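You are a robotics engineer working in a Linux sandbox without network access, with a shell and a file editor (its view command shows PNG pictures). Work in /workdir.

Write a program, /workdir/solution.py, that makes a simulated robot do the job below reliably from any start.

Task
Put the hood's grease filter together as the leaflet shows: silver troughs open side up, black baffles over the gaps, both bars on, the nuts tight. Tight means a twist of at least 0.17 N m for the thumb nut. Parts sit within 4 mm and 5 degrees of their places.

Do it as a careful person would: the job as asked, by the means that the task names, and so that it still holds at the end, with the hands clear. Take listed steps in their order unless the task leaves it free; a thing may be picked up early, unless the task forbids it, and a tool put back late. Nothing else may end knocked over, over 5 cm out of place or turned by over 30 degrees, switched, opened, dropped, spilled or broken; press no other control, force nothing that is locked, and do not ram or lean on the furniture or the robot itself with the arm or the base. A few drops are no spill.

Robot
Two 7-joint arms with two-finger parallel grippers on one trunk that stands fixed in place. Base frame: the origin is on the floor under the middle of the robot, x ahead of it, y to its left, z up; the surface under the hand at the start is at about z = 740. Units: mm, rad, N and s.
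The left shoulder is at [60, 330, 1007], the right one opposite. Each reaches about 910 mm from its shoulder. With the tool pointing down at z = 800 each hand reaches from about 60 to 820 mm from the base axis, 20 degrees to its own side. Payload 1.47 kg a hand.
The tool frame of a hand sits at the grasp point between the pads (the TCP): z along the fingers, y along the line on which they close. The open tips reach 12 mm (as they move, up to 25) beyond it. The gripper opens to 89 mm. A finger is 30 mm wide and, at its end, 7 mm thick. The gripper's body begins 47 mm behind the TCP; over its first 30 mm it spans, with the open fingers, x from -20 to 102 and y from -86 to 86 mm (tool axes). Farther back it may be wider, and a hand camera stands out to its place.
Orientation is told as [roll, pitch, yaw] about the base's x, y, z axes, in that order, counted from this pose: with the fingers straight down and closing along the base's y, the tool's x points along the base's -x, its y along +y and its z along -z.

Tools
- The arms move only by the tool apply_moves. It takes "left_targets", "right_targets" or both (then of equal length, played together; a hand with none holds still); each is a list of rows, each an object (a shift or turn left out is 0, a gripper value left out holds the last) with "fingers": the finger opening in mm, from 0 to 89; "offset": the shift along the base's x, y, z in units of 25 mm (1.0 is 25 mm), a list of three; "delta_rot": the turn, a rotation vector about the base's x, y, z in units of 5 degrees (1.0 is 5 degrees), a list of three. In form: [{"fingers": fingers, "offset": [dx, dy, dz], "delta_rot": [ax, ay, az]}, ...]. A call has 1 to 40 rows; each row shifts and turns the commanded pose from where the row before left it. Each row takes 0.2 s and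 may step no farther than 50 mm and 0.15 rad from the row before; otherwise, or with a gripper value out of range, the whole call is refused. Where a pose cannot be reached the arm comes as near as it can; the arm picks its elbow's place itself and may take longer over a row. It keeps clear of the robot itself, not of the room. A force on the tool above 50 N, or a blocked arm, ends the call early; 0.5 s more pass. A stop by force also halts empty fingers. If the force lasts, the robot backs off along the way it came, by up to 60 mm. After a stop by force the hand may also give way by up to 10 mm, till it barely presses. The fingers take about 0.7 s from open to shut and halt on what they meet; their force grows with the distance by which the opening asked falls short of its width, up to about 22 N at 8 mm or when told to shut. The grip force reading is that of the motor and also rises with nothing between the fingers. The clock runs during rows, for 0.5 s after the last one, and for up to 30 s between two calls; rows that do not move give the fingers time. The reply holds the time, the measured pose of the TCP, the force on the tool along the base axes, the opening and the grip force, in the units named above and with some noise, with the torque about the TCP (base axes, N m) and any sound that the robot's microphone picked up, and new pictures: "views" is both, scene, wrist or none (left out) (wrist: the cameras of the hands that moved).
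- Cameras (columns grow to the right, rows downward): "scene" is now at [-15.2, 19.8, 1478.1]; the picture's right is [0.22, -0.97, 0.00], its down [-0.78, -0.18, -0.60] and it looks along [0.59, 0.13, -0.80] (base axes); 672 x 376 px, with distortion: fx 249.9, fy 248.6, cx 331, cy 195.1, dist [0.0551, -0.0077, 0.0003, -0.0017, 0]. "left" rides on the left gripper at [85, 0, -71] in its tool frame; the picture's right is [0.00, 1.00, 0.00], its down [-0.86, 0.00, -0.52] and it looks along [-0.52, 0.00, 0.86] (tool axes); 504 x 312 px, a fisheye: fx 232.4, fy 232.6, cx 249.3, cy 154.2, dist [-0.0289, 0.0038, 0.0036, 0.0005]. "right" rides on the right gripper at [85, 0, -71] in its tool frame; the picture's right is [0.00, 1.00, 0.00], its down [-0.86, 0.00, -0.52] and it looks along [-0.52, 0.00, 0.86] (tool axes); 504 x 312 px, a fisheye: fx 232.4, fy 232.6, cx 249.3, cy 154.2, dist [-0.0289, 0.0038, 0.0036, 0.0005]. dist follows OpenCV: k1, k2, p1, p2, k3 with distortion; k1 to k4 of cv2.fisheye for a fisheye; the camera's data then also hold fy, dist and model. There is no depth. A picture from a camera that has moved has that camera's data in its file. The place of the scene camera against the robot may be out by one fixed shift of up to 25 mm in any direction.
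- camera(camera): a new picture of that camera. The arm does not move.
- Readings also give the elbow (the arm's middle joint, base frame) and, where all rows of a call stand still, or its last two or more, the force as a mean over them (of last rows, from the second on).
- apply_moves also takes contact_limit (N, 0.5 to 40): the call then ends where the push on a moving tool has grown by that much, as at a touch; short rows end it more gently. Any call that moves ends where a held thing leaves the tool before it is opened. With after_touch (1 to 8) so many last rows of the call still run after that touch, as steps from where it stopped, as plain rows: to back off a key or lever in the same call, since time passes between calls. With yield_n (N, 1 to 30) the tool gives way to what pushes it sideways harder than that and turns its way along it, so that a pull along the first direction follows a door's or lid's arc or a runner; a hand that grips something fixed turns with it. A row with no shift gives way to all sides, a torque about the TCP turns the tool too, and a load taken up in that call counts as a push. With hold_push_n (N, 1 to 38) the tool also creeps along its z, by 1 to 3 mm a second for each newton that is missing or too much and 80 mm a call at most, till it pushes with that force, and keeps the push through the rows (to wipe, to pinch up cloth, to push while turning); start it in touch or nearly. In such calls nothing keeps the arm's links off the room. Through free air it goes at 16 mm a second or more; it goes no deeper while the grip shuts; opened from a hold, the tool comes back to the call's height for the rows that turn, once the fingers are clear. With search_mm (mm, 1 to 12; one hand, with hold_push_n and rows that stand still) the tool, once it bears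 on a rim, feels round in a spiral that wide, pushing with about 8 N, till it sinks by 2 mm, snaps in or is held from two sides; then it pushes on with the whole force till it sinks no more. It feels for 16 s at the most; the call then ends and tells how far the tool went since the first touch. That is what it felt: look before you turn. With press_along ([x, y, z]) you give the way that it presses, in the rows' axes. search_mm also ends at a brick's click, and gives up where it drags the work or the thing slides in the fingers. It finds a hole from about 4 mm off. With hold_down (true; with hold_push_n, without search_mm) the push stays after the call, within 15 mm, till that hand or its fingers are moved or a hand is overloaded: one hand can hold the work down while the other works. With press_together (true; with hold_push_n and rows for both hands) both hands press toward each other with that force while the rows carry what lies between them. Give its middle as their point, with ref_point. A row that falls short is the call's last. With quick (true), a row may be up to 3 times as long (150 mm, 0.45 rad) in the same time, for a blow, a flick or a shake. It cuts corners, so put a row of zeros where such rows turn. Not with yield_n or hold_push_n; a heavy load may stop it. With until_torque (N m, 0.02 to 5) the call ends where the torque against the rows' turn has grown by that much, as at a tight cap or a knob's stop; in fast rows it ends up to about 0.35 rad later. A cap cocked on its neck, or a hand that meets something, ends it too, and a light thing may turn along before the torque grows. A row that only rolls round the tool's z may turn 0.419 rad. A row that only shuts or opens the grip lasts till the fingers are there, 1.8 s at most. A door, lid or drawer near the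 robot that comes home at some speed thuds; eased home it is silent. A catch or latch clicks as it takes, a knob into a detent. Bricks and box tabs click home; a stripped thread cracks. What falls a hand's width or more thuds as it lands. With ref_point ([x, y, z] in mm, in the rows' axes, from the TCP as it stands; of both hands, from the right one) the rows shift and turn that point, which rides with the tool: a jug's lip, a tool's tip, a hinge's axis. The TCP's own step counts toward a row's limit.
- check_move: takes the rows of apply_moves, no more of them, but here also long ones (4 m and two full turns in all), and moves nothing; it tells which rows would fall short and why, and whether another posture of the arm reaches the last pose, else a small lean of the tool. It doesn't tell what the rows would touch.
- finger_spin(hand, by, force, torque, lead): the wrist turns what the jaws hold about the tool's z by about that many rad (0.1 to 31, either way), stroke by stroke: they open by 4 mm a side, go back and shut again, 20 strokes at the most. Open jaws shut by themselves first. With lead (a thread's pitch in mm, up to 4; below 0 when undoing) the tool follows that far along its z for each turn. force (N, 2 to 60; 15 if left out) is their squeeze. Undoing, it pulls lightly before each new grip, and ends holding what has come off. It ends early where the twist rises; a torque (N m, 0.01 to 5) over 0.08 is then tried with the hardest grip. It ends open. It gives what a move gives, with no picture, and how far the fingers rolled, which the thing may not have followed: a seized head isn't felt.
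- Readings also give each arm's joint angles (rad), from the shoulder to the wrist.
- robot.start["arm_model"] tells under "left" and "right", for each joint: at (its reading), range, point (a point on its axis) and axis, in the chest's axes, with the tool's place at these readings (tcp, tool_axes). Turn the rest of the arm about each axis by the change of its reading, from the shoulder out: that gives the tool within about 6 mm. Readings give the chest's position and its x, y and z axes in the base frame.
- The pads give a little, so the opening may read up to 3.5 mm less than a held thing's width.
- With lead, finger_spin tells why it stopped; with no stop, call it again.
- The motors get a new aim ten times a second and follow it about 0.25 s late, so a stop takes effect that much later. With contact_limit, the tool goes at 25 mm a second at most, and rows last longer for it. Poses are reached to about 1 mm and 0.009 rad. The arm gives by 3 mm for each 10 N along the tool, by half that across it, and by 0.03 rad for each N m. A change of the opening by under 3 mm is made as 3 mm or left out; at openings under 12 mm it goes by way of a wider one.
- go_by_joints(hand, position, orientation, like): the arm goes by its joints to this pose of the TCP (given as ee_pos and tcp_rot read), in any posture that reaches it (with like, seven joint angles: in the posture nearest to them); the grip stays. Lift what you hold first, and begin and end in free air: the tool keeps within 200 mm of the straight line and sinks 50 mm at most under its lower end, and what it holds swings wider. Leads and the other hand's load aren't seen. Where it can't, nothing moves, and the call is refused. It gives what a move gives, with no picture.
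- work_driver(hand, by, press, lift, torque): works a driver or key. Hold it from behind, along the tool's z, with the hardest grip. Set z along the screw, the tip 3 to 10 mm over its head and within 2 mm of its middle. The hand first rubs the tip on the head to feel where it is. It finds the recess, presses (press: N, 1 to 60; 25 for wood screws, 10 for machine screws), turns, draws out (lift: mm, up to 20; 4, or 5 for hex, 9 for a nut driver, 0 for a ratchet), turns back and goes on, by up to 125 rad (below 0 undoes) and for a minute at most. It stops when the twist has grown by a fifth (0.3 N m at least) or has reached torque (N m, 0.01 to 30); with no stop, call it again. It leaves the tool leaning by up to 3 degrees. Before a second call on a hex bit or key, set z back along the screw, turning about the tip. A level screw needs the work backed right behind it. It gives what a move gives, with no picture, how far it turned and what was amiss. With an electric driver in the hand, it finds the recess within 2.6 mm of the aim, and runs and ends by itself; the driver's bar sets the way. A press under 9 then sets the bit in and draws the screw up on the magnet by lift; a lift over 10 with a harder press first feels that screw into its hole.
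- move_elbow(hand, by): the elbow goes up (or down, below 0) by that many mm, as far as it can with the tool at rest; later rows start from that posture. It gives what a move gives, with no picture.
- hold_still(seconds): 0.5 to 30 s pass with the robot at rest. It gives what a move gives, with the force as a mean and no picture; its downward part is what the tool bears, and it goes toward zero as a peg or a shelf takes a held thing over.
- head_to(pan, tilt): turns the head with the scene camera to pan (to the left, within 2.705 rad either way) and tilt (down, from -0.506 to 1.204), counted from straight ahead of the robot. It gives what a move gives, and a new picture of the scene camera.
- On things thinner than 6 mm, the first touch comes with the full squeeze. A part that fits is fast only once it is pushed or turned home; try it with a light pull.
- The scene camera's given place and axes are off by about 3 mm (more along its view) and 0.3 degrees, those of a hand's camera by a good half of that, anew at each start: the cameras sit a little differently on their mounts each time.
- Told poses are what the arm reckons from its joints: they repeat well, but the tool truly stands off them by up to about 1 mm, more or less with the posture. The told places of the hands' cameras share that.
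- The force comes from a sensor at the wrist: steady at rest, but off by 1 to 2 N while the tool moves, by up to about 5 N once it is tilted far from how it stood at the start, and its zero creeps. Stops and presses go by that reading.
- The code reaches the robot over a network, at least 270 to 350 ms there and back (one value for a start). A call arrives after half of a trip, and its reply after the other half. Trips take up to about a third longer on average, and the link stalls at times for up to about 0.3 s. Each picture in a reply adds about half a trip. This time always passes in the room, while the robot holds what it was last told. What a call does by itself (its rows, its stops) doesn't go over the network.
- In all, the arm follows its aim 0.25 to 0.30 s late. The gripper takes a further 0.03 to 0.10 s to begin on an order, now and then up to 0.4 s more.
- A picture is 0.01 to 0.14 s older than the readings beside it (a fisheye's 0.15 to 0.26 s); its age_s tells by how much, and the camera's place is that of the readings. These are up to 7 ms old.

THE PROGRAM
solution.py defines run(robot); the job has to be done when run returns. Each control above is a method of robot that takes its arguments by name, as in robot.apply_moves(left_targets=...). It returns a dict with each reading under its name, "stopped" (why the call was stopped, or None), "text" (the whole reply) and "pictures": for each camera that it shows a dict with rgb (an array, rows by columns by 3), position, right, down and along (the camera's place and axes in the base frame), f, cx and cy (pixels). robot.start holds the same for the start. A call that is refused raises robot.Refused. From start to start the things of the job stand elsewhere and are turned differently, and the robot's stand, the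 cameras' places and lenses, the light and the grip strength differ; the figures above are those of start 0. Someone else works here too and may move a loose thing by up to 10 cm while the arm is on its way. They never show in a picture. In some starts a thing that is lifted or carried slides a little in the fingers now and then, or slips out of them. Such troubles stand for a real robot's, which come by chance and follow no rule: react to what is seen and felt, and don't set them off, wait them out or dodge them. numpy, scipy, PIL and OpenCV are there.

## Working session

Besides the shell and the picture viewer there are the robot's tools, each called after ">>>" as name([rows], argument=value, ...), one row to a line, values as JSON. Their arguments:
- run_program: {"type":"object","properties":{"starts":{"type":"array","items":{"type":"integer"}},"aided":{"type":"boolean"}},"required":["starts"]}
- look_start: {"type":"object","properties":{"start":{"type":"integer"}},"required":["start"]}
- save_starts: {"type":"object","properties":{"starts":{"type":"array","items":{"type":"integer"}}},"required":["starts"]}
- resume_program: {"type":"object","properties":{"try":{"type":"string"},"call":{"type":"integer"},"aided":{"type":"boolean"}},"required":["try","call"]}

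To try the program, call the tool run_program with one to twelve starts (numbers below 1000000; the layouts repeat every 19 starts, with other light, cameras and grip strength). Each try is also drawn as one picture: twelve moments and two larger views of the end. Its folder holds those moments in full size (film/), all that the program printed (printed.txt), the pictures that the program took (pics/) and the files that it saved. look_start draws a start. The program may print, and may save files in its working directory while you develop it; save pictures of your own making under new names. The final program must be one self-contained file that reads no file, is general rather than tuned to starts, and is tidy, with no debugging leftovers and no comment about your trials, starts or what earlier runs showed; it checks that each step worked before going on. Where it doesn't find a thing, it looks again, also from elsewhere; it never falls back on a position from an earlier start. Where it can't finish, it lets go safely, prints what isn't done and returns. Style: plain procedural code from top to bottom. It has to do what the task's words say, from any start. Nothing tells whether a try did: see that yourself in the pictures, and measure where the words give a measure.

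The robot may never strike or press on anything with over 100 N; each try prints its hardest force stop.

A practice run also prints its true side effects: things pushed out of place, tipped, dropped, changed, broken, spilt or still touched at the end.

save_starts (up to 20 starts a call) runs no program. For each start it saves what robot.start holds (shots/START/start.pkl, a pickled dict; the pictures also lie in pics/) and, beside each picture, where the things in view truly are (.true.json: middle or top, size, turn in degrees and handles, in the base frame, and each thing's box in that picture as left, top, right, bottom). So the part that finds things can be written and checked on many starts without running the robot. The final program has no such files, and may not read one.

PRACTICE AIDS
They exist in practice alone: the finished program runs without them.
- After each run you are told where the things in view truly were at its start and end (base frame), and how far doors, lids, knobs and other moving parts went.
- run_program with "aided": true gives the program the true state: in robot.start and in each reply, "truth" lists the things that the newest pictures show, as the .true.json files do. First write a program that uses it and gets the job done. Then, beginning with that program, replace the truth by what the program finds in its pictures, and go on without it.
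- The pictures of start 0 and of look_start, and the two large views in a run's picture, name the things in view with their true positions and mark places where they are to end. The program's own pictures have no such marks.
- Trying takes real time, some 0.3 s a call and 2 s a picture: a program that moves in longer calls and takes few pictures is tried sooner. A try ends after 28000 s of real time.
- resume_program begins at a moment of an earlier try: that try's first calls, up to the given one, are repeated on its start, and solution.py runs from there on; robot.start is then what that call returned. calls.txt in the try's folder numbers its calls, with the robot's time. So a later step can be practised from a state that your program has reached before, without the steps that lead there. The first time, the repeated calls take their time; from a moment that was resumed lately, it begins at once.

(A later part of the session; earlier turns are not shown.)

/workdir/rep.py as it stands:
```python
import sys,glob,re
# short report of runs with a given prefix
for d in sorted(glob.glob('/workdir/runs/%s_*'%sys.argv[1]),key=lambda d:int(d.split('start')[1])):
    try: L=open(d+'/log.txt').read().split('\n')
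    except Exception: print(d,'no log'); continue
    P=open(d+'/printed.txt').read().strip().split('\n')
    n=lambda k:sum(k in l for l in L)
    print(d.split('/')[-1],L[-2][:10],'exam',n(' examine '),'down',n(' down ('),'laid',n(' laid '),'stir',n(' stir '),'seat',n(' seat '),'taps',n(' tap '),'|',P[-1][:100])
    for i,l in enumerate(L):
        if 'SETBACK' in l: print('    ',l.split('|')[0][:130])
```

>>> run_program(starts=[0,3,14,17,7,9,10,12,15,16,18,6], aided=true)

```text
start 0: the program ran to its end; ended at 1973 s after 733 calls; force stops 0; side effects: none; picture: runs/024_start0/film.png
truly, at the start (base frame, mm): filter frame middle [611.0, 87.0, 759.0], turned 93.0 degrees; silver trough middle [544.0, 354.0, 756.0], turned 1.0 degrees; silver trough middle [854.0, 432.0, 748.0], turned 177.0 degrees; silver trough middle [664.0, 357.0, 756.0], turned 1.0 degrees; silver trough middle [724.0, 358.0, 756.0], turned 1.0 degrees; silver trough middle [784.0, 359.0, 756.0], turned 1.0 degrees; black baffle middle [608.0, -185.0, 755.0], turned 2.0 degrees; black baffle middle [668.0, -183.0, 755.0], turned 2.0 degrees; black baffle middle [728.0, -181.0, 755.0], turned 2.0 degrees; black baffle middle [788.0, -180.0, 755.0], turned 2.0 degrees; clamp bar middle [666.0, 495.0, 759.0], turned 1.0 degrees; clamp bar middle [678.0, -321.0, 759.0], turned 2.0 degrees; thumb nut middle [559.0, -99.0, 755.0], turned 116.0 degrees; thumb nut middle [505.0, -157.0, 751.0], turned 136.0 degrees; thumb nut middle [543.0, -236.0, 755.0], turned 80.0 degrees; thumb nut middle [509.0, -322.0, 749.0], turned 71.0 degrees
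truly, at the end (base frame, mm): filter frame middle [607.0, 89.0, 759.0], turned 93.0 degrees; silver trough middle [601.0, 185.0, 752.0], turned 93.0 degrees; silver trough middle [612.0, -7.0, 752.0], turned -87.0 degrees; silver trough middle [605.0, 137.0, 752.0], turned 93.0 degrees; silver trough middle [607.0, 89.0, 752.0], turned 93.0 degrees; silver trough middle [610.0, 41.0, 752.0], turned 93.0 degrees; black baffle middle [611.0, 17.0, 757.0], turned -87.0 degrees; black baffle middle [608.0, 64.0, 757.0], turned -87.0 degrees; black baffle middle [606.0, 112.0, 757.0], turned -87.0 degrees; black baffle middle [603.0, 160.0, 757.0], turned 93.0 degrees; clamp bar middle [692.0, 94.0, 775.0], turned -87.0 degrees; clamp bar middle [522.0, 85.0, 775.0], turned 93.0 degrees; thumb nut middle [515.0, 207.0, 777.0], turned -142.0 degrees; thumb nut middle [699.0, -29.0, 777.0], turned -104.0 degrees; thumb nut middle [530.0, -39.0, 777.0], turned 27.0 degrees; thumb nut middle [684.0, 217.0, 777.0], turned 21.0 degrees
Setback: the left arm was stopped: stopped in row 4 (left hand): the held thing left the tool; the commanded pose is now the measured one
Setback: the nut does not get tight
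The filter is assembled and its nuts are tight.

start 3: the program ran to its end; ended at 2001 s after 839 calls; force stops 0; side effects: none; picture: runs/024_start3/film.png
truly, at the start (base frame, mm): filter frame middle [682.0, 91.0, 759.0], turned -84.0 degrees; silver trough middle [605.0, 365.0, 756.0], turned 0.0 degrees; silver trough middle [665.0, 365.0, 756.0], turned 0.0 degrees; silver trough middle [725.0, 365.0, 756.0], turned 0.0 degrees; silver trough middle [785.0, 365.0, 756.0], turned 0.0 degrees; silver trough middle [851.0, 442.0, 756.0], turned 15.0 degrees; black baffle middle [646.0, -183.0, 755.0], turned 0.0 degrees; black baffle middle [706.0, -182.0, 755.0], turned 0.0 degrees; black baffle middle [766.0, -182.0, 755.0], turned 0.0 degrees; black baffle middle [826.0, -181.0, 755.0], turned 0.0 degrees; clamp bar middle [627.0, 510.0, 759.0], turned -175.0 degrees; clamp bar middle [770.0, -323.0, 759.0], turned 175.0 degrees; thumb nut middle [586.0, -103.0, 755.0], turned -90.0 degrees; thumb nut middle [897.0, -230.0, 747.0], turned 94.0 degrees; thumb nut middle [573.0, -190.0, 755.0], turned -46.0 degrees; thumb nut middle [587.0, -268.0, 755.0], turned -90.0 degrees
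truly, at the end (base frame, mm): filter frame middle [586.0, 81.0, 759.0], turned -83.0 degrees; silver trough middle [576.0, 177.0, 752.0], turned 96.0 degrees; silver trough middle [581.0, 129.0, 752.0], turned 97.0 degrees; silver trough middle [586.0, 81.0, 752.0], turned 97.0 degrees; silver trough middle [592.0, 33.0, 752.0], turned 97.0 degrees; silver trough middle [597.0, -13.0, 752.0], turned 97.0 degrees; black baffle middle [594.0, 10.0, 757.0], turned -84.0 degrees; black baffle middle [589.0, 57.0, 757.0], turned -84.0 degrees; black baffle middle [578.0, 155.0, 757.0], turned 97.0 degrees; black baffle middle [584.0, 106.0, 757.0], turned -84.0 degrees; clamp bar middle [671.0, 90.0, 775.0], turned 96.0 degrees; clamp bar middle [502.0, 72.0, 775.0], turned -83.0 degrees; thumb nut middle [516.0, -50.0, 777.0], turned -99.0 degrees; thumb nut middle [897.0, -230.0, 747.0], turned 94.0 degrees; thumb nut middle [685.0, -31.0, 777.0], turned -100.0 degrees; thumb nut middle [649.0, -33.0, 766.0], turned -31.0 degrees
Setback: a trough does not sit in its place
Setback: the nut does not get tight
Setback: no nut can be gripped where it lies
Setback: no nut can be gripped where it lies
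Setback: no nut can be gripped where it lies
Setback: no nut can be gripped where it lies
Setback: no nut can be gripped where it lies
Setback: no nut can be gripped where it lies
Setback: no nut can be gripped where it lies

start 14: the program ran to its end; ended at 2187 s after 883 calls; force stops 0; side effects: none; picture: runs/024_start14/film.png
truly, at the start (base frame, mm): filter frame middle [658.0, 43.0, 759.0], turned -88.0 degrees; silver trough middle [535.0, 319.0, 756.0], turned -2.0 degrees; silver trough middle [595.0, 317.0, 756.0], turned -2.0 degrees; silver trough middle [655.0, 315.0, 756.0], turned -2.0 degrees; silver trough middle [714.0, 313.0, 756.0], turned -2.0 degrees; silver trough middle [774.0, 311.0, 756.0], turned -2.0 degrees; black baffle middle [615.0, -235.0, 755.0], turned 0.0 degrees; black baffle middle [675.0, -235.0, 755.0], turned 0.0 degrees; black baffle middle [735.0, -235.0, 755.0], turned 0.0 degrees; black baffle middle [812.0, -208.0, 755.0], turned -176.0 degrees; clamp bar middle [664.0, 453.0, 759.0], turned -2.0 degrees; clamp bar middle [680.0, -373.0, 759.0], turned 0.0 degrees; thumb nut middle [512.0, -170.0, 751.0], turned 94.0 degrees; thumb nut middle [500.0, -229.0, 752.0], turned 94.0 degrees; thumb nut middle [535.0, -276.0, 755.0], turned 136.0 degrees; thumb nut middle [511.0, -336.0, 749.0], turned 153.0 degrees
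truly, at the end (base frame, mm): filter frame middle [612.0, 42.0, 759.0], turned -88.0 degrees; silver trough middle [609.0, 139.0, 752.0], turned 92.0 degrees; silver trough middle [610.0, 90.0, 752.0], turned 92.0 degrees; silver trough middle [612.0, 43.0, 752.0], turned 92.0 degrees; silver trough middle [613.0, -5.0, 752.0], turned 92.0 degrees; silver trough middle [615.0, -54.0, 752.0], turned 92.0 degrees; black baffle middle [614.0, -30.0, 757.0], turned -88.0 degrees; black baffle middle [613.0, 19.0, 757.0], turned -88.0 degrees; black baffle middle [612.0, 65.0, 757.0], turned -88.0 degrees; black baffle middle [610.0, 113.0, 757.0], turned -88.0 degrees; clamp bar middle [696.0, 44.0, 775.0], turned -88.0 degrees; clamp bar middle [526.0, 40.0, 775.0], turned 92.0 degrees; thumb nut middle [839.0, 165.0, 747.0], turned -67.0 degrees; thumb nut middle [531.0, -83.0, 777.0], turned 37.0 degrees; thumb nut middle [701.0, -78.0, 777.0], turned 129.0 degrees; thumb nut middle [523.0, 163.0, 777.0], turned -12.0 degrees
Setback: the right arm was stopped: stopped in row 4 (right hand): the held thing left the tool; the commanded pose is now the measured one
Setback: the bar is no longer where it was
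Setback: the nut does not get tight
Setback: no nut can be gripped where it lies
Setback: no nut can be gripped where it lies
Setback: no nut can be gripped where it lies
Setback: no nut can be gripped where it lies
Setback: no nut can be gripped where it lies
Setback: no nut can be gripped where it lies

start 17: the program ran to its end; ended at 1904 s after 723 calls; force stops 0; side effects: none; picture: runs/024_start17/film.png
truly, at the start (base frame, mm): filter frame middle [640.0, 140.0, 759.0], turned -90.0 degrees; silver trough middle [517.0, 396.0, 756.0], turned -150.0 degrees; silver trough middle [615.0, 415.0, 756.0], turned 0.0 degrees; silver trough middle [662.0, 397.0, 756.0], turned -178.0 degrees; silver trough middle [735.0, 415.0, 756.0], turned 0.0 degrees; silver trough middle [795.0, 415.0, 756.0], turned 0.0 degrees; black baffle middle [601.0, -137.0, 755.0], turned -2.0 degrees; black baffle middle [661.0, -139.0, 755.0], turned -2.0 degrees; black baffle middle [721.0, -141.0, 755.0], turned -2.0 degrees; black baffle middle [781.0, -143.0, 755.0], turned -2.0 degrees; clamp bar middle [680.0, 553.0, 759.0], turned 0.0 degrees; clamp bar middle [661.0, -277.0, 759.0], turned -2.0 degrees; thumb nut middle [539.0, -32.0, 755.0], turned -92.0 degrees; thumb nut middle [537.0, -93.0, 755.0], turned 9.0 degrees; thumb nut middle [509.0, -173.0, 755.0], turned 122.0 degrees; thumb nut middle [517.0, -220.0, 755.0], turned 88.0 degrees
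truly, at the end (base frame, mm): filter frame middle [635.0, 142.0, 759.0], turned -89.0 degrees; silver trough middle [632.0, 238.0, 752.0], turned -88.0 degrees; silver trough middle [634.0, 190.0, 752.0], turned 91.0 degrees; silver trough middle [634.0, 142.0, 752.0], turned -89.0 degrees; silver trough middle [635.0, 94.0, 752.0], turned 92.0 degrees; silver trough middle [636.0, 46.0, 752.0], turned 91.0 degrees; black baffle middle [636.0, 70.0, 757.0], turned -88.0 degrees; black baffle middle [632.0, 214.0, 757.0], turned 92.0 degrees; black baffle middle [634.0, 167.0, 757.0], turned 92.0 degrees; black baffle middle [635.0, 118.0, 757.0], turned 91.0 degrees; clamp bar middle [719.0, 143.0, 775.0], turned -89.0 degrees; clamp bar middle [550.0, 140.0, 775.0], turned 91.0 degrees; thumb nut middle [717.0, 267.0, 777.0], turned 128.0 degrees; thumb nut middle [547.0, 263.0, 777.0], turned 29.0 degrees; thumb nut middle [723.0, 21.0, 777.0], turned 142.0 degrees; thumb nut middle [553.0, 17.0, 777.0], turned 36.0 degrees
Setback: the left arm was stopped: stopped in row 4 (left hand): the held thing left the tool; the commanded pose is now the measured one
Setback: the right arm was stopped: stopped in row 4 (right hand): the held thing left the tool; the commanded pose is now the measured one
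The filter is assembled and its nuts are tight.

start 7: the program ran to its end; ended at 2440 s after 1118 calls; force stops 0; side effects: none; picture: runs/024_start7/film.png
truly, at the start (base frame, mm): filter frame middle [589.0, 57.0, 759.0], turned -175.0 degrees; silver trough middle [485.0, 293.0, 756.0], turned -177.0 degrees; silver trough middle [557.0, 323.0, 756.0], turned 3.0 degrees; silver trough middle [617.0, 327.0, 756.0], turned 3.0 degrees; silver trough middle [677.0, 330.0, 756.0], turned 3.0 degrees; silver trough middle [737.0, 333.0, 756.0], turned 3.0 degrees; black baffle middle [565.0, -235.0, 755.0], turned 0.0 degrees; black baffle middle [625.0, -235.0, 755.0], turned 0.0 degrees; black baffle middle [685.0, -235.0, 755.0], turned 0.0 degrees; black baffle middle [745.0, -235.0, 755.0], turned 0.0 degrees; clamp bar middle [638.0, 461.0, 759.0], turned 7.0 degrees; clamp bar middle [524.0, -370.0, 759.0], turned -1.0 degrees; thumb nut middle [476.0, -137.0, 755.0], turned 47.0 degrees; thumb nut middle [461.0, -320.0, 749.0], turned -136.0 degrees; thumb nut middle [746.0, -374.0, 755.0], turned 134.0 degrees; thumb nut middle [505.0, -320.0, 755.0], turned -90.0 degrees
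truly, at the end (base frame, mm): filter frame middle [584.0, 58.0, 759.0], turned -175.0 degrees; silver trough middle [680.0, 65.0, 752.0], turned -175.0 degrees; silver trough middle [632.0, 62.0, 752.0], turned 5.0 degrees; silver trough middle [584.0, 58.0, 752.0], turned 5.0 degrees; silver trough middle [536.0, 54.0, 752.0], turned 5.0 degrees; silver trough middle [489.0, 50.0, 752.0], turned 5.0 degrees; black baffle middle [657.0, 64.0, 757.0], turned 5.0 degrees; black baffle middle [608.0, 60.0, 757.0], turned 5.0 degrees; black baffle middle [561.0, 57.0, 757.0], turned 5.0 degrees; black baffle middle [512.0, 52.0, 757.0], turned -175.0 degrees; clamp bar middle [577.0, 144.0, 775.0], turned 5.0 degrees; clamp bar middle [591.0, -26.0, 775.0], turned 5.0 degrees; thumb nut middle [455.0, 133.0, 777.0], turned 7.0 degrees; thumb nut middle [714.0, -17.0, 777.0], turned 76.0 degrees; thumb nut middle [469.0, -37.0, 777.0], turned 145.0 degrees; thumb nut middle [700.0, 153.0, 777.0], turned 50.0 degrees
Setback: a trough does not sit in its place
Setback: the nut does not find its stud
Setback: the nut does not find its stud
The filter is assembled and its nuts are tight.

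start 9: the program ran to its end; ended at 1684 s after 587 calls; force stops 0; side effects: none; picture: runs/024_start9/film.png
truly, at the start (base frame, mm): filter frame middle [608.0, -64.0, 759.0], turned -92.0 degrees; silver trough middle [470.0, 208.0, 756.0], turned 4.0 degrees; silver trough middle [530.0, 213.0, 756.0], turned 4.0 degrees; silver trough middle [590.0, 217.0, 756.0], turned 4.0 degrees; silver trough middle [649.0, 222.0, 756.0], turned 4.0 degrees; silver trough middle [709.0, 227.0, 756.0], turned 4.0 degrees; black baffle middle [557.0, -328.0, 755.0], turned -3.0 degrees; black baffle middle [617.0, -331.0, 755.0], turned -3.0 degrees; black baffle middle [677.0, -334.0, 755.0], turned -3.0 degrees; black baffle middle [737.0, -337.0, 755.0], turned -3.0 degrees; clamp bar middle [646.0, 353.0, 759.0], turned -1.0 degrees; clamp bar middle [615.0, -469.0, 759.0], turned -3.0 degrees; thumb nut middle [485.0, -234.0, 755.0], turned 10.0 degrees; thumb nut middle [444.0, -288.0, 752.0], turned -84.0 degrees; thumb nut middle [517.0, -307.0, 755.0], turned -92.0 degrees; thumb nut middle [493.0, -410.0, 755.0], turned -93.0 degrees
truly, at the end (base frame, mm): filter frame middle [604.0, -63.0, 759.0], turned -92.0 degrees; silver trough middle [608.0, 33.0, 752.0], turned 88.0 degrees; silver trough middle [606.0, -15.0, 752.0], turned 88.0 degrees; silver trough middle [605.0, -63.0, 752.0], turned 88.0 degrees; silver trough middle [601.0, -159.0, 752.0], turned -92.0 degrees; silver trough middle [603.0, -111.0, 752.0], turned -92.0 degrees; black baffle middle [602.0, -135.0, 757.0], turned 88.0 degrees; black baffle middle [604.0, -88.0, 757.0], turned -92.0 degrees; black baffle middle [606.0, -41.0, 757.0], turned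 -92.0 degrees; black baffle middle [607.0, 8.0, 757.0], turned -92.0 degrees; clamp bar middle [520.0, -60.0, 775.0], turned -92.0 degrees; clamp bar middle [689.0, -65.0, 775.0], turned 88.0 degrees; thumb nut middle [685.0, -189.0, 777.0], turned -15.0 degrees; thumb nut middle [694.0, 57.0, 777.0], turned -9.0 degrees; thumb nut middle [524.0, 63.0, 777.0], turned 102.0 degrees; thumb nut middle [515.0, -183.0, 777.0], turned -132.0 degrees
The filter is assembled and its nuts are tight.

start 10: the program ran to its end; ended at 1552 s after 524 calls; force stops 0; side effects: none; picture: runs/024_start10/film.png
truly, at the start (base frame, mm): filter frame middle [572.0, 46.0, 759.0], turned -94.0 degrees; silver trough middle [487.0, 311.0, 756.0], turned 3.0 degrees; silver trough middle [547.0, 314.0, 756.0], turned 3.0 degrees; silver trough middle [607.0, 317.0, 756.0], turned 3.0 degrees; silver trough middle [667.0, 320.0, 756.0], turned 3.0 degrees; silver trough middle [727.0, 323.0, 756.0], turned 3.0 degrees; black baffle middle [561.0, -223.0, 755.0], turned 0.0 degrees; black baffle middle [621.0, -223.0, 755.0], turned 0.0 degrees; black baffle middle [681.0, -223.0, 755.0], turned 0.0 degrees; black baffle middle [741.0, -224.0, 755.0], turned 0.0 degrees; clamp bar middle [605.0, 455.0, 759.0], turned 3.0 degrees; clamp bar middle [625.0, -361.0, 759.0], turned 0.0 degrees; thumb nut middle [501.0, -142.0, 755.0], turned -90.0 degrees; thumb nut middle [459.0, -208.0, 752.0], turned 159.0 degrees; thumb nut middle [458.0, -134.0, 751.0], turned 98.0 degrees; thumb nut middle [466.0, -300.0, 755.0], turned -90.0 degrees
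truly, at the end (base frame, mm): filter frame middle [570.0, 46.0, 759.0], turned -94.0 degrees; silver trough middle [577.0, 141.0, 752.0], turned 86.0 degrees; silver trough middle [574.0, 93.0, 752.0], turned 86.0 degrees; silver trough middle [570.0, 46.0, 752.0], turned 86.0 degrees; silver trough middle [567.0, -2.0, 752.0], turned 86.0 degrees; silver trough middle [565.0, -50.0, 752.0], turned 86.0 degrees; black baffle middle [566.0, -28.0, 757.0], turned -94.0 degrees; black baffle middle [569.0, 21.0, 757.0], turned -94.0 degrees; black baffle middle [573.0, 68.0, 757.0], turned -94.0 degrees; black baffle middle [575.0, 117.0, 757.0], turned -94.0 degrees; clamp bar middle [655.0, 39.0, 775.0], turned -94.0 degrees; clamp bar middle [486.0, 51.0, 775.0], turned 86.0 degrees; thumb nut middle [477.0, -71.0, 777.0], turned 167.0 degrees; thumb nut middle [664.0, 163.0, 777.0], turned -128.0 degrees; thumb nut middle [494.0, 174.0, 777.0], turned 170.0 degrees; thumb nut middle [647.0, -83.0, 777.0], turned -70.0 degrees
The filter is assembled and its nuts are tight.

start 12: the program ran to its end; ended at 1617 s after 572 calls; force stops 0; side effects: none; picture: runs/024_start12/film.png
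truly, at the start (base frame, mm): filter frame middle [564.0, 42.0, 759.0], turned -93.0 degrees; silver trough middle [492.0, 319.0, 756.0], turned -1.0 degrees; silver trough middle [552.0, 318.0, 756.0], turned -1.0 degrees; silver trough middle [629.0, 322.0, 756.0], turned -1.0 degrees; silver trough middle [672.0, 315.0, 756.0], turned -1.0 degrees; silver trough middle [732.0, 313.0, 756.0], turned -1.0 degrees; black baffle middle [565.0, -235.0, 755.0], turned 0.0 degrees; black baffle middle [625.0, -235.0, 755.0], turned 0.0 degrees; black baffle middle [685.0, -235.0, 755.0], turned 0.0 degrees; black baffle middle [745.0, -235.0, 755.0], turned 0.0 degrees; clamp bar middle [620.0, 454.0, 759.0], turned -1.0 degrees; clamp bar middle [656.0, -372.0, 759.0], turned -177.0 degrees; thumb nut middle [476.0, -132.0, 755.0], turned 176.0 degrees; thumb nut middle [522.0, -165.0, 755.0], turned 97.0 degrees; thumb nut middle [505.0, -265.0, 755.0], turned -90.0 degrees; thumb nut middle [490.0, -210.0, 755.0], turned -110.0 degrees
truly, at the end (base frame, mm): filter frame middle [566.0, 44.0, 759.0], turned -93.0 degrees; silver trough middle [571.0, 140.0, 752.0], turned 87.0 degrees; silver trough middle [568.0, 92.0, 752.0], turned 87.0 degrees; silver trough middle [561.0, -52.0, 752.0], turned 87.0 degrees; silver trough middle [567.0, 44.0, 752.0], turned 87.0 degrees; silver trough middle [563.0, -4.0, 752.0], turned 87.0 degrees; black baffle middle [562.0, -29.0, 757.0], turned -93.0 degrees; black baffle middle [565.0, 18.0, 757.0], turned -93.0 degrees; black baffle middle [567.0, 67.0, 757.0], turned -93.0 degrees; black baffle middle [570.0, 115.0, 757.0], turned 87.0 degrees; clamp bar middle [651.0, 39.0, 775.0], turned -93.0 degrees; clamp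 bar middle [481.0, 49.0, 775.0], turned -93.0 degrees; thumb nut middle [488.0, 171.0, 777.0], turned -102.0 degrees; thumb nut middle [657.0, 163.0, 777.0], turned 56.0 degrees; thumb nut middle [475.0, -74.0, 777.0], turned -114.0 degrees; thumb nut middle [645.0, -83.0, 777.0], turned -152.0 degrees
Setback: the fingers met something on their way to the trough
Setback: the fingers did not get hold of the baffle
The filter is assembled and its nuts are tight.

start 15: the program ran to its end; ended at 1724 s after 637 calls; force stops 0; side effects: none; picture: runs/024_start15/film.png
truly, at the start (base frame, mm): filter frame middle [594.0, 31.0, 759.0], turned 177.0 degrees; silver trough middle [460.0, 298.0, 755.0], turned -32.0 degrees; silver trough middle [565.0, 315.0, 756.0], turned 0.0 degrees; silver trough middle [625.0, 315.0, 756.0], turned 0.0 degrees; silver trough middle [685.0, 315.0, 756.0], turned 0.0 degrees; silver trough middle [745.0, 315.0, 756.0], turned 0.0 degrees; black baffle middle [565.0, -235.0, 755.0], turned 0.0 degrees; black baffle middle [625.0, -235.0, 755.0], turned 0.0 degrees; black baffle middle [685.0, -235.0, 755.0], turned 0.0 degrees; black baffle middle [745.0, -235.0, 755.0], turned 0.0 degrees; clamp bar middle [550.0, 459.0, 759.0], turned -176.0 degrees; clamp bar middle [593.0, -381.0, 759.0], turned 172.0 degrees; thumb nut middle [507.0, -196.0, 755.0], turned -1.0 degrees; thumb nut middle [517.0, -305.0, 755.0], turned 169.0 degrees; thumb nut middle [505.0, -265.0, 755.0], turned -90.0 degrees; thumb nut middle [461.0, -264.0, 749.0], turned 166.0 degrees
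truly, at the end (base frame, mm): filter frame middle [592.0, 31.0, 759.0], turned 177.0 degrees; silver trough middle [688.0, 27.0, 752.0], turned -3.0 degrees; silver trough middle [640.0, 30.0, 752.0], turned -3.0 degrees; silver trough middle [592.0, 32.0, 752.0], turned -3.0 degrees; silver trough middle [544.0, 34.0, 752.0], turned -3.0 degrees; silver trough middle [497.0, 36.0, 752.0], turned 177.0 degrees; black baffle middle [665.0, 28.0, 757.0], turned -3.0 degrees; black baffle middle [617.0, 30.0, 757.0], turned -3.0 degrees; black baffle middle [568.0, 33.0, 757.0], turned -3.0 degrees; black baffle middle [521.0, 35.0, 757.0], turned 177.0 degrees; clamp bar middle [596.0, 116.0, 775.0], turned 177.0 degrees; clamp bar middle [588.0, -53.0, 775.0], turned 177.0 degrees; thumb nut middle [473.0, 122.0, 777.0], turned -41.0 degrees; thumb nut middle [465.0, -48.0, 777.0], turned 174.0 degrees; thumb nut middle [711.0, -59.0, 777.0], turned 23.0 degrees; thumb nut middle [719.0, 111.0, 777.0], turned -95.0 degrees
Setback: the trough is not where it was seen
The filter is assembled and its nuts are tight.

start 16: the program ran to its end; ended at 1549 s after 550 calls; force stops 0; side effects: none; picture: runs/024_start16/film.png
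truly, at the start (base frame, mm): filter frame middle [572.0, 47.0, 759.0], turned -97.0 degrees; silver trough middle [460.0, 413.0, 753.0], turned 179.0 degrees; silver trough middle [565.0, 315.0, 756.0], turned 0.0 degrees; silver trough middle [625.0, 315.0, 756.0], turned 0.0 degrees; silver trough middle [685.0, 315.0, 756.0], turned 0.0 degrees; silver trough middle [745.0, 315.0, 756.0], turned 0.0 degrees; black baffle middle [546.0, -231.0, 755.0], turned -1.0 degrees; black baffle middle [606.0, -231.0, 755.0], turned -1.0 degrees; black baffle middle [666.0, -232.0, 755.0], turned -1.0 degrees; black baffle middle [726.0, -233.0, 755.0], turned -1.0 degrees; clamp bar middle [630.0, 453.0, 759.0], turned 0.0 degrees; clamp bar middle [609.0, -369.0, 759.0], turned -1.0 degrees; thumb nut middle [487.0, -150.0, 755.0], turned -91.0 degrees; thumb nut middle [461.0, -197.0, 755.0], turned -168.0 degrees; thumb nut middle [486.0, -260.0, 755.0], turned -91.0 degrees; thumb nut middle [467.0, -326.0, 755.0], turned -112.0 degrees
truly, at the end (base frame, mm): filter frame middle [577.0, 41.0, 759.0], turned -96.0 degrees; silver trough middle [586.0, 137.0, 752.0], turned -96.0 degrees; silver trough middle [582.0, 89.0, 752.0], turned 84.0 degrees; silver trough middle [577.0, 41.0, 752.0], turned 84.0 degrees; silver trough middle [572.0, -7.0, 752.0], turned 84.0 degrees; silver trough middle [567.0, -54.0, 752.0], turned -96.0 degrees; black baffle middle [569.0, -32.0, 757.0], turned -96.0 degrees; black baffle middle [574.0, 16.0, 757.0], turned -96.0 degrees; black baffle middle [579.0, 63.0, 757.0], turned -96.0 degrees; black baffle middle [584.0, 112.0, 757.0], turned -96.0 degrees; clamp bar middle [492.0, 49.0, 775.0], turned -96.0 degrees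; clamp bar middle [661.0, 34.0, 775.0], turned 84.0 degrees; thumb nut middle [673.0, 155.0, 777.0], turned 127.0 degrees; thumb nut middle [504.0, 172.0, 777.0], turned -130.0 degrees; thumb nut middle [480.0, -72.0, 777.0], turned -24.0 degrees; thumb nut middle [649.0, -89.0, 777.0], turned -15.0 degrees
Setback: the fingers did not get hold of the trough
The filter is assembled and its nuts are tight.

start 18: the program ran to its end; ended at 1607 s after 526 calls; force stops 0; side effects: none; picture: runs/024_start18/film.png
truly, at the start (base frame, mm): filter frame middle [590.0, 40.0, 759.0], turned -90.0 degrees; silver trough middle [492.0, 302.0, 756.0], turned 2.0 degrees; silver trough middle [552.0, 305.0, 756.0], turned 2.0 degrees; silver trough middle [612.0, 307.0, 756.0], turned 2.0 degrees; silver trough middle [672.0, 310.0, 756.0], turned 2.0 degrees; silver trough middle [732.0, 313.0, 756.0], turned 2.0 degrees; black baffle middle [553.0, -222.0, 755.0], turned -3.0 degrees; black baffle middle [613.0, -225.0, 755.0], turned -3.0 degrees; black baffle middle [673.0, -229.0, 755.0], turned -3.0 degrees; black baffle middle [733.0, -233.0, 755.0], turned -3.0 degrees; clamp bar middle [611.0, 445.0, 759.0], turned 2.0 degrees; clamp bar middle [610.0, -363.0, 759.0], turned -3.0 degrees; thumb nut middle [448.0, -144.0, 752.0], turned 91.0 degrees; thumb nut middle [467.0, -266.0, 755.0], turned -161.0 degrees; thumb nut middle [493.0, -315.0, 755.0], turned -5.0 degrees; thumb nut middle [446.0, -188.0, 752.0], turned -98.0 degrees
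truly, at the end (base frame, mm): filter frame middle [585.0, 43.0, 759.0], turned -89.0 degrees; silver trough middle [583.0, 139.0, 752.0], turned 91.0 degrees; silver trough middle [584.0, 91.0, 752.0], turned 91.0 degrees; silver trough middle [585.0, 43.0, 752.0], turned 91.0 degrees; silver trough middle [586.0, -5.0, 752.0], turned 91.0 degrees; silver trough middle [588.0, -53.0, 752.0], turned 91.0 degrees; black baffle middle [587.0, -28.0, 757.0], turned -89.0 degrees; black baffle middle [586.0, 18.0, 757.0], turned -89.0 degrees; black baffle middle [585.0, 67.0, 757.0], turned -88.0 degrees; black baffle middle [584.0, 115.0, 757.0], turned -88.0 degrees; clamp bar middle [669.0, 45.0, 775.0], turned -89.0 degrees; clamp bar middle [500.0, 41.0, 775.0], turned 91.0 degrees; thumb nut middle [667.0, 169.0, 777.0], turned 21.0 degrees; thumb nut middle [673.0, -77.0, 777.0], turned -94.0 degrees; thumb nut middle [503.0, -82.0, 777.0], turned 109.0 degrees; thumb nut middle [497.0, 164.0, 777.0], turned 54.0 degrees
The filter is assembled and its nuts are tight.

start 6: the program ran to its end; ended at 1541 s after 546 calls; force stops 0; side effects: none; picture: runs/024_start6/film.png
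truly, at the start (base frame, mm): filter frame middle [591.0, 38.0, 759.0], turned -91.0 degrees; silver trough middle [488.0, 308.0, 756.0], turned 3.0 degrees; silver trough middle [548.0, 311.0, 756.0], turned 3.0 degrees; silver trough middle [608.0, 314.0, 756.0], turned 3.0 degrees; silver trough middle [667.0, 317.0, 756.0], turned 3.0 degrees; silver trough middle [727.0, 320.0, 756.0], turned 3.0 degrees; black baffle middle [551.0, -235.0, 755.0], turned 5.0 degrees; black baffle middle [611.0, -230.0, 755.0], turned 5.0 degrees; black baffle middle [671.0, -225.0, 755.0], turned 5.0 degrees; black baffle middle [731.0, -221.0, 755.0], turned 5.0 degrees; clamp bar middle [606.0, 452.0, 759.0], turned 3.0 degrees; clamp bar middle [627.0, -367.0, 759.0], turned 5.0 degrees; thumb nut middle [460.0, -143.0, 755.0], turned -66.0 degrees; thumb nut middle [460.0, -199.0, 755.0], turned -37.0 degrees; thumb nut middle [445.0, -270.0, 752.0], turned 92.0 degrees; thumb nut middle [456.0, -323.0, 751.0], turned 84.0 degrees
truly, at the end (base frame, mm): filter frame middle [591.0, 38.0, 759.0], turned -91.0 degrees; silver trough middle [593.0, 134.0, 752.0], turned 89.0 degrees; silver trough middle [592.0, 85.0, 752.0], turned 89.0 degrees; silver trough middle [591.0, 38.0, 752.0], turned 89.0 degrees; silver trough middle [591.0, -10.0, 752.0], turned 89.0 degrees; silver trough middle [590.0, -58.0, 752.0], turned 89.0 degrees; black baffle middle [590.0, -35.0, 757.0], turned -91.0 degrees; black baffle middle [592.0, 13.0, 757.0], turned -91.0 degrees; black baffle middle [592.0, 60.0, 757.0], turned -91.0 degrees; black baffle middle [592.0, 109.0, 757.0], turned -91.0 degrees; clamp bar middle [676.0, 36.0, 775.0], turned -91.0 degrees; clamp bar middle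 [506.0, 39.0, 775.0], turned 89.0 degrees; thumb nut middle [505.0, -84.0, 777.0], turned -3.0 degrees; thumb nut middle [675.0, -86.0, 777.0], turned -3.0 degrees; thumb nut middle [678.0, 160.0, 777.0], turned -100.0 degrees; thumb nut middle [508.0, 162.0, 777.0], turned 80.0 degrees
Setback: the fingers did not get hold of the baffle
The filter is assembled and its nuts are tight.
```

```bash
cd /workdir; python3 rep.py 024 | cut -c1-140 | grep -v "can be gripped"; for s in 0 3 14; do echo == $s; grep -B14 -A8 "does not get tight" runs/024_start$s/log.txt | grep -v " aim " | cut -c1-250; done
```

```text
024_start0  730  1966 exam 22 down 5 laid 12 stir 7 seat 30 taps 14 | The filter is assembled and its nuts are tight.
       95   164 SETBACK the left arm was stopped: stopped in row 4 (left hand): the held thing left the tool; the commanded pose is now
      515  1110 SETBACK the nut does not get tight 
      222   412 SETBACK a trough does not sit in its place 
      509   943 SETBACK the nut does not get tight 
024_start6  543  1535 exam 18 down 2 laid 11 stir 3 seat 30 taps 9 | The filter is assembled and its nuts are tight.
      199   328 SETBACK the fingers did not get hold of the baffle 
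024_start7 1115  2433 exam 21 down 5 laid 12 stir 8 seat 35 taps 97 | The filter is assembled and its nuts are tight.
      187   325 SETBACK a trough does not sit in its place 
      663  1248 SETBACK the nut does not find its stud 
      947  1834 SETBACK the nut does not find its stud 
024_start9  584  1678 exam 18 down 3 laid 11 stir 1 seat 30 taps 19 | The filter is assembled and its nuts are tight.
024_start10  521  1544 exam 17 down 2 laid 11 stir 2 seat 30 taps 9 | The filter is assembled and its nuts are tight.
024_start12  569  1610 exam 18 down 1 laid 11 stir 10 seat 30 taps 8 | The filter is assembled and its nuts are tight.
       98   176 SETBACK the fingers met something on their way to the trough 
      265   477 SETBACK the fingers did not get hold of the baffle 
      264   430 SETBACK the right arm was stopped: stopped in row 4 (right hand): the held thing left the tool; the commanded pose is n
      348   574 SETBACK the bar is no longer where it was 
      614  1280 SETBACK the nut does not get tight 
024_start15  634  1715 exam 18 down 2 laid 11 stir 5 seat 30 taps 22 | The filter is assembled and its nuts are tight.
      105   187 SETBACK the trough is not where it was seen 
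024_start16  547  1542 exam 17 down 1 laid 11 stir 6 seat 30 taps 10 | The filter is assembled and its nuts are tight.
      120   204 SETBACK the fingers did not get hold of the trough 
024_start17  720  1897 exam 23 down 6 laid 12 stir 10 seat 30 taps 10 | The filter is assembled and its nuts are tight.
      134   226 SETBACK the left arm was stopped: stopped in row 4 (left hand): the held thing left the tool; the commanded pose is now
      364   607 SETBACK the right arm was stopped: stopped in row 4 (right hand): the held thing left the tool; the commanded pose is n
024_start18  523  1599 exam 17 down 2 laid 11 stir 7 seat 30 taps 12 | The filter is assembled and its nuts are tight.
== 0
 493   853    frame (593.0 87.1 740.3 | -0.00 -0.01 93.36) 0.76 err[0.  0.1 0.3] t0
 497   859    tap [3. 0.] 777.5 True [0.3, 0.1, 0.4]
 501   864    tap [0. 0.] 777.2 True [0.1, 0.5, 0.1]
 505   870    tap [-0.8  0. ] 777.5 True [0.2, 0.0, 0.3]
 508   874    tap [0.8 0. ] 774.5 True [0.4, 0.2, 0.1]
 509   935    spin [669.9, 216.7, 802.9] F[-0.1, -0.1, 0.3] T[0.02, -0.01, 0.0] w37.7 fingers rolled: 17.628 | strokes: 7
 510   995    spin [668.9, 217.5, 800.8] F[0.0, 0.0, 0.6] T[0.0, 0.02, 0.0] w37.7 fingers rolled: 15.533 | strokes: 6
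 511  1057    spin [670.6, 219.2, 800.8] F[0.1, 0.1, 0.4] T[-0.01, 0.03, -0.01] w37.2 fingers rolled: 7.33 | strokes: 7
 512  1080    spin [670.6, 219.2, 800.9] F[-0.4, 0.3, 0.5] T[-0.02, 0.07, -0.03] w24.7 fingers rolled: 0.035 | strokes: 5 | stopped: the arm has no room for the strokes
 513  1105    spin [670.5, 219.2, 801.0] F[0.6, 0.2, 0.3] T[-0.05, 0.05, 0.07] w24.7 fingers rolled: 0.035 | strokes: 5 | stopped: the arm has no room for the strokes
 515  1110 SETBACK the nut does not get tight | [670.4, 219.4, 801.2] F[1.1, -0.1, 0.7] T[0.03, 0.02, -0.02] w24.4 
 515  1110    truth [('nut', [670.0, 214.0, 814.0], 15.0, 0)]
 539  1150 stock frame (593.2 89.7 740.0 | -0.00 -0.00 93.43) 0.90 ['0.90', '0.77', '0.68'] leaflet [850. 102.] 0.97 3
 539  1150     trough 
 539  1150     baffle 
 539  1150     bar 
 539  1150     nut (672,220,762|0.90) (506,-158,744|0.88) (560,-100,744|0.84) (542,-242,744|0.81)
 545  1173 examine right nut (509.8 -156.8 746.2 | -1.10 43.11 -179.96) 0.90 err[-0.4  0.   0.7] t44
 546  1173    grip w25/38 room 5.0 shallow 0.0 exact 0 cost -5.8
== 3
 483   877    shut [586.3, -268.0, 777.4] F[0.0, 0.2, 0.2] T[-0.04, 0.03, 0.02] w24.1 
 488   889    hold (0.1 0.1 29.6 | 0.02 -0.16 -0.00) 0.88
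 488   889    frame (586.9 82.6 740.1 | 0.00 0.00 96.54) 0.87 err[-1.1  0.6  0.1] t0
 492   895    tap [3. 0.] 777.9 True [0.2, 0.6, 0.3]
 497   902    tap [0. 0.] 777.6 True [0.3, -0.4, -0.1]
 502   908    tap [-0.8  0. ] 775.0 True [1.8, -0.7, -5.0]
 503   929    spin [684.0, -27.6, 804.8] F[0.2, 0.5, 0.0] T[-0.08, 0.03, 0.02] w0.0 fingers rolled: 4.014 | strokes: 2 | stopped: the grip shut on nothing
 504   932    spin [684.0, -27.6, 804.8] F[0.2, 0.4, -0.1] T[-0.07, 0.04, 0.02] w0.0 fingers rolled: 0.0 | strokes: 0 | stopped: the jaws are shut, and hold nothing
 505   934    spin [684.0, -27.6, 804.8] F[0.3, 0.4, 0.0] T[-0.07, 0.06, 0.02] w0.0 fingers rolled: 0.0 | strokes: 0 | stopped: the jaws are shut, and hold nothing
 506   937    spin [684.0, -27.6, 804.8] F[0.3, 0.3, -0.1] T[-0.05, 0.05, 0.02] w0.0 fingers rolled: 0.0 | strokes: 0 | stopped: the jaws are shut, and hold nothing
 507   939    spin [684.0, -27.6, 804.8] F[0.2, 0.5, -0.1] T[-0.09, 0.03, 0.03] w0.0 fingers rolled: 0.0 | strokes: 0 | stopped: the jaws are shut, and hold nothing
 509   943 SETBACK the nut does not get tight | [684.3, -28.1, 824.4] F[0.0, 1.0, 0.1] T[-0.13, 0.0, 0.02] w0.0 
 509   943    truth [('trough', [599.0, -13.0, 752.0], 97.0, 0), ('nut', [685.0, -32.0, 811.0], 45.0, 0)]
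 532   980 stock frame (585.9 83.1 740.0 | 0.00 0.00 96.41) 0.88 ['0.88', '0.79', '0.70'] leaflet [900. 108.] 0.89 3
 532   980     trough 
 532   980     baffle 
 532   980     bar 
 532   980     nut (888,-230,744|0.90) (584,-104,753|0.90) (652,-32,762|0.90) (568,-192,744|0.90)
 540  1008 examine right nut (572.6 -190.1 748.7 | -0.68 0.96 -0.00) 0.91 err[-0.3 -0.   1.2] t0
 541  1008    grip w25/38 room 5.0 shallow 0.0 exact 1 cost -10.5
== 14
 592  1228    tap [-0.4 -0.7] 777.2 True [-0.2, 0.9, -0.2]
 595  1232    tap [-1.2 -0.7] 777.2 True [0.1, 0.0, 0.7]
 598  1236    tap [-1.6  0. ] 777.8 True [1.0, -0.4, 0.4]
 603  1242    tap [-1.2  0.7] 777.6 True [0.7, -0.6, 0.4]
 607  1248    tap [-0.8 -1.4] 775.0 True [0.4, -0.2, -3.6]
 608  1267    spin [693.6, 165.6, 805.3] F[0.4, -0.3, 0.1] T[0.06, 0.06, 0.02] w0.0 fingers rolled: 1.745 | strokes: 2 | stopped: the grip shut on nothing
 609  1269    spin [693.6, 165.6, 805.3] F[0.4, -0.2, 0.2] T[0.05, 0.05, 0.02] w0.0 fingers rolled: 0.0 | strokes: 0 | stopped: the jaws are shut, and hold nothing
 610  1272    spin [693.6, 165.6, 805.3] F[0.3, -0.2, 0.3] T[0.05, 0.04, 0.02] w0.0 fingers rolled: 0.0 | strokes: 0 | stopped: the jaws are shut, and hold nothing
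 611  1274    spin [693.6, 165.6, 805.3] F[0.1, -0.5, 0.1] T[0.09, 0.0, 0.03] w0.0 fingers rolled: 0.0 | strokes: 0 | stopped: the jaws are shut, and hold nothing
 612  1276    spin [693.6, 165.6, 805.3] F[0.3, -0.3, 0.2] T[0.07, 0.03, 0.02] w0.0 fingers rolled: 0.0 | strokes: 0 | stopped: the jaws are shut, and hold nothing
 614  1280 SETBACK the nut does not get tight | [693.5, 165.3, 824.0] F[0.7, 0.0, 0.3] T[0.03, 0.1, 0.02] w0.0 
 614  1280    truth [('trough', [609.0, 140.0, 752.0], 92.0, 0), ('nut', [693.0, 174.0, 813.0], 159.0, 0)]
 637  1318 stock frame (612.0 42.8 740.0 | -0.00 -0.00 91.72) 0.94 ['0.94', '0.80', '0.75'] leaflet [850.  48.] 0.96 3
 637  1318     trough 
 637  1318     baffle 
 637  1318     bar 
 637  1318     nut (830,158,744|0.90) (450,-32,744|0.90) (450,42,744|0.78)
 643  1341 examine right nut (451.9 -30.6 740.7 | -1.87 -1.68 0.03) 0.94 err[ 0.6 -0.3  1.2] t0
 644  1341    grip w25/38 room 5.0 shallow 0.0 exact 1 cost -10.5
```

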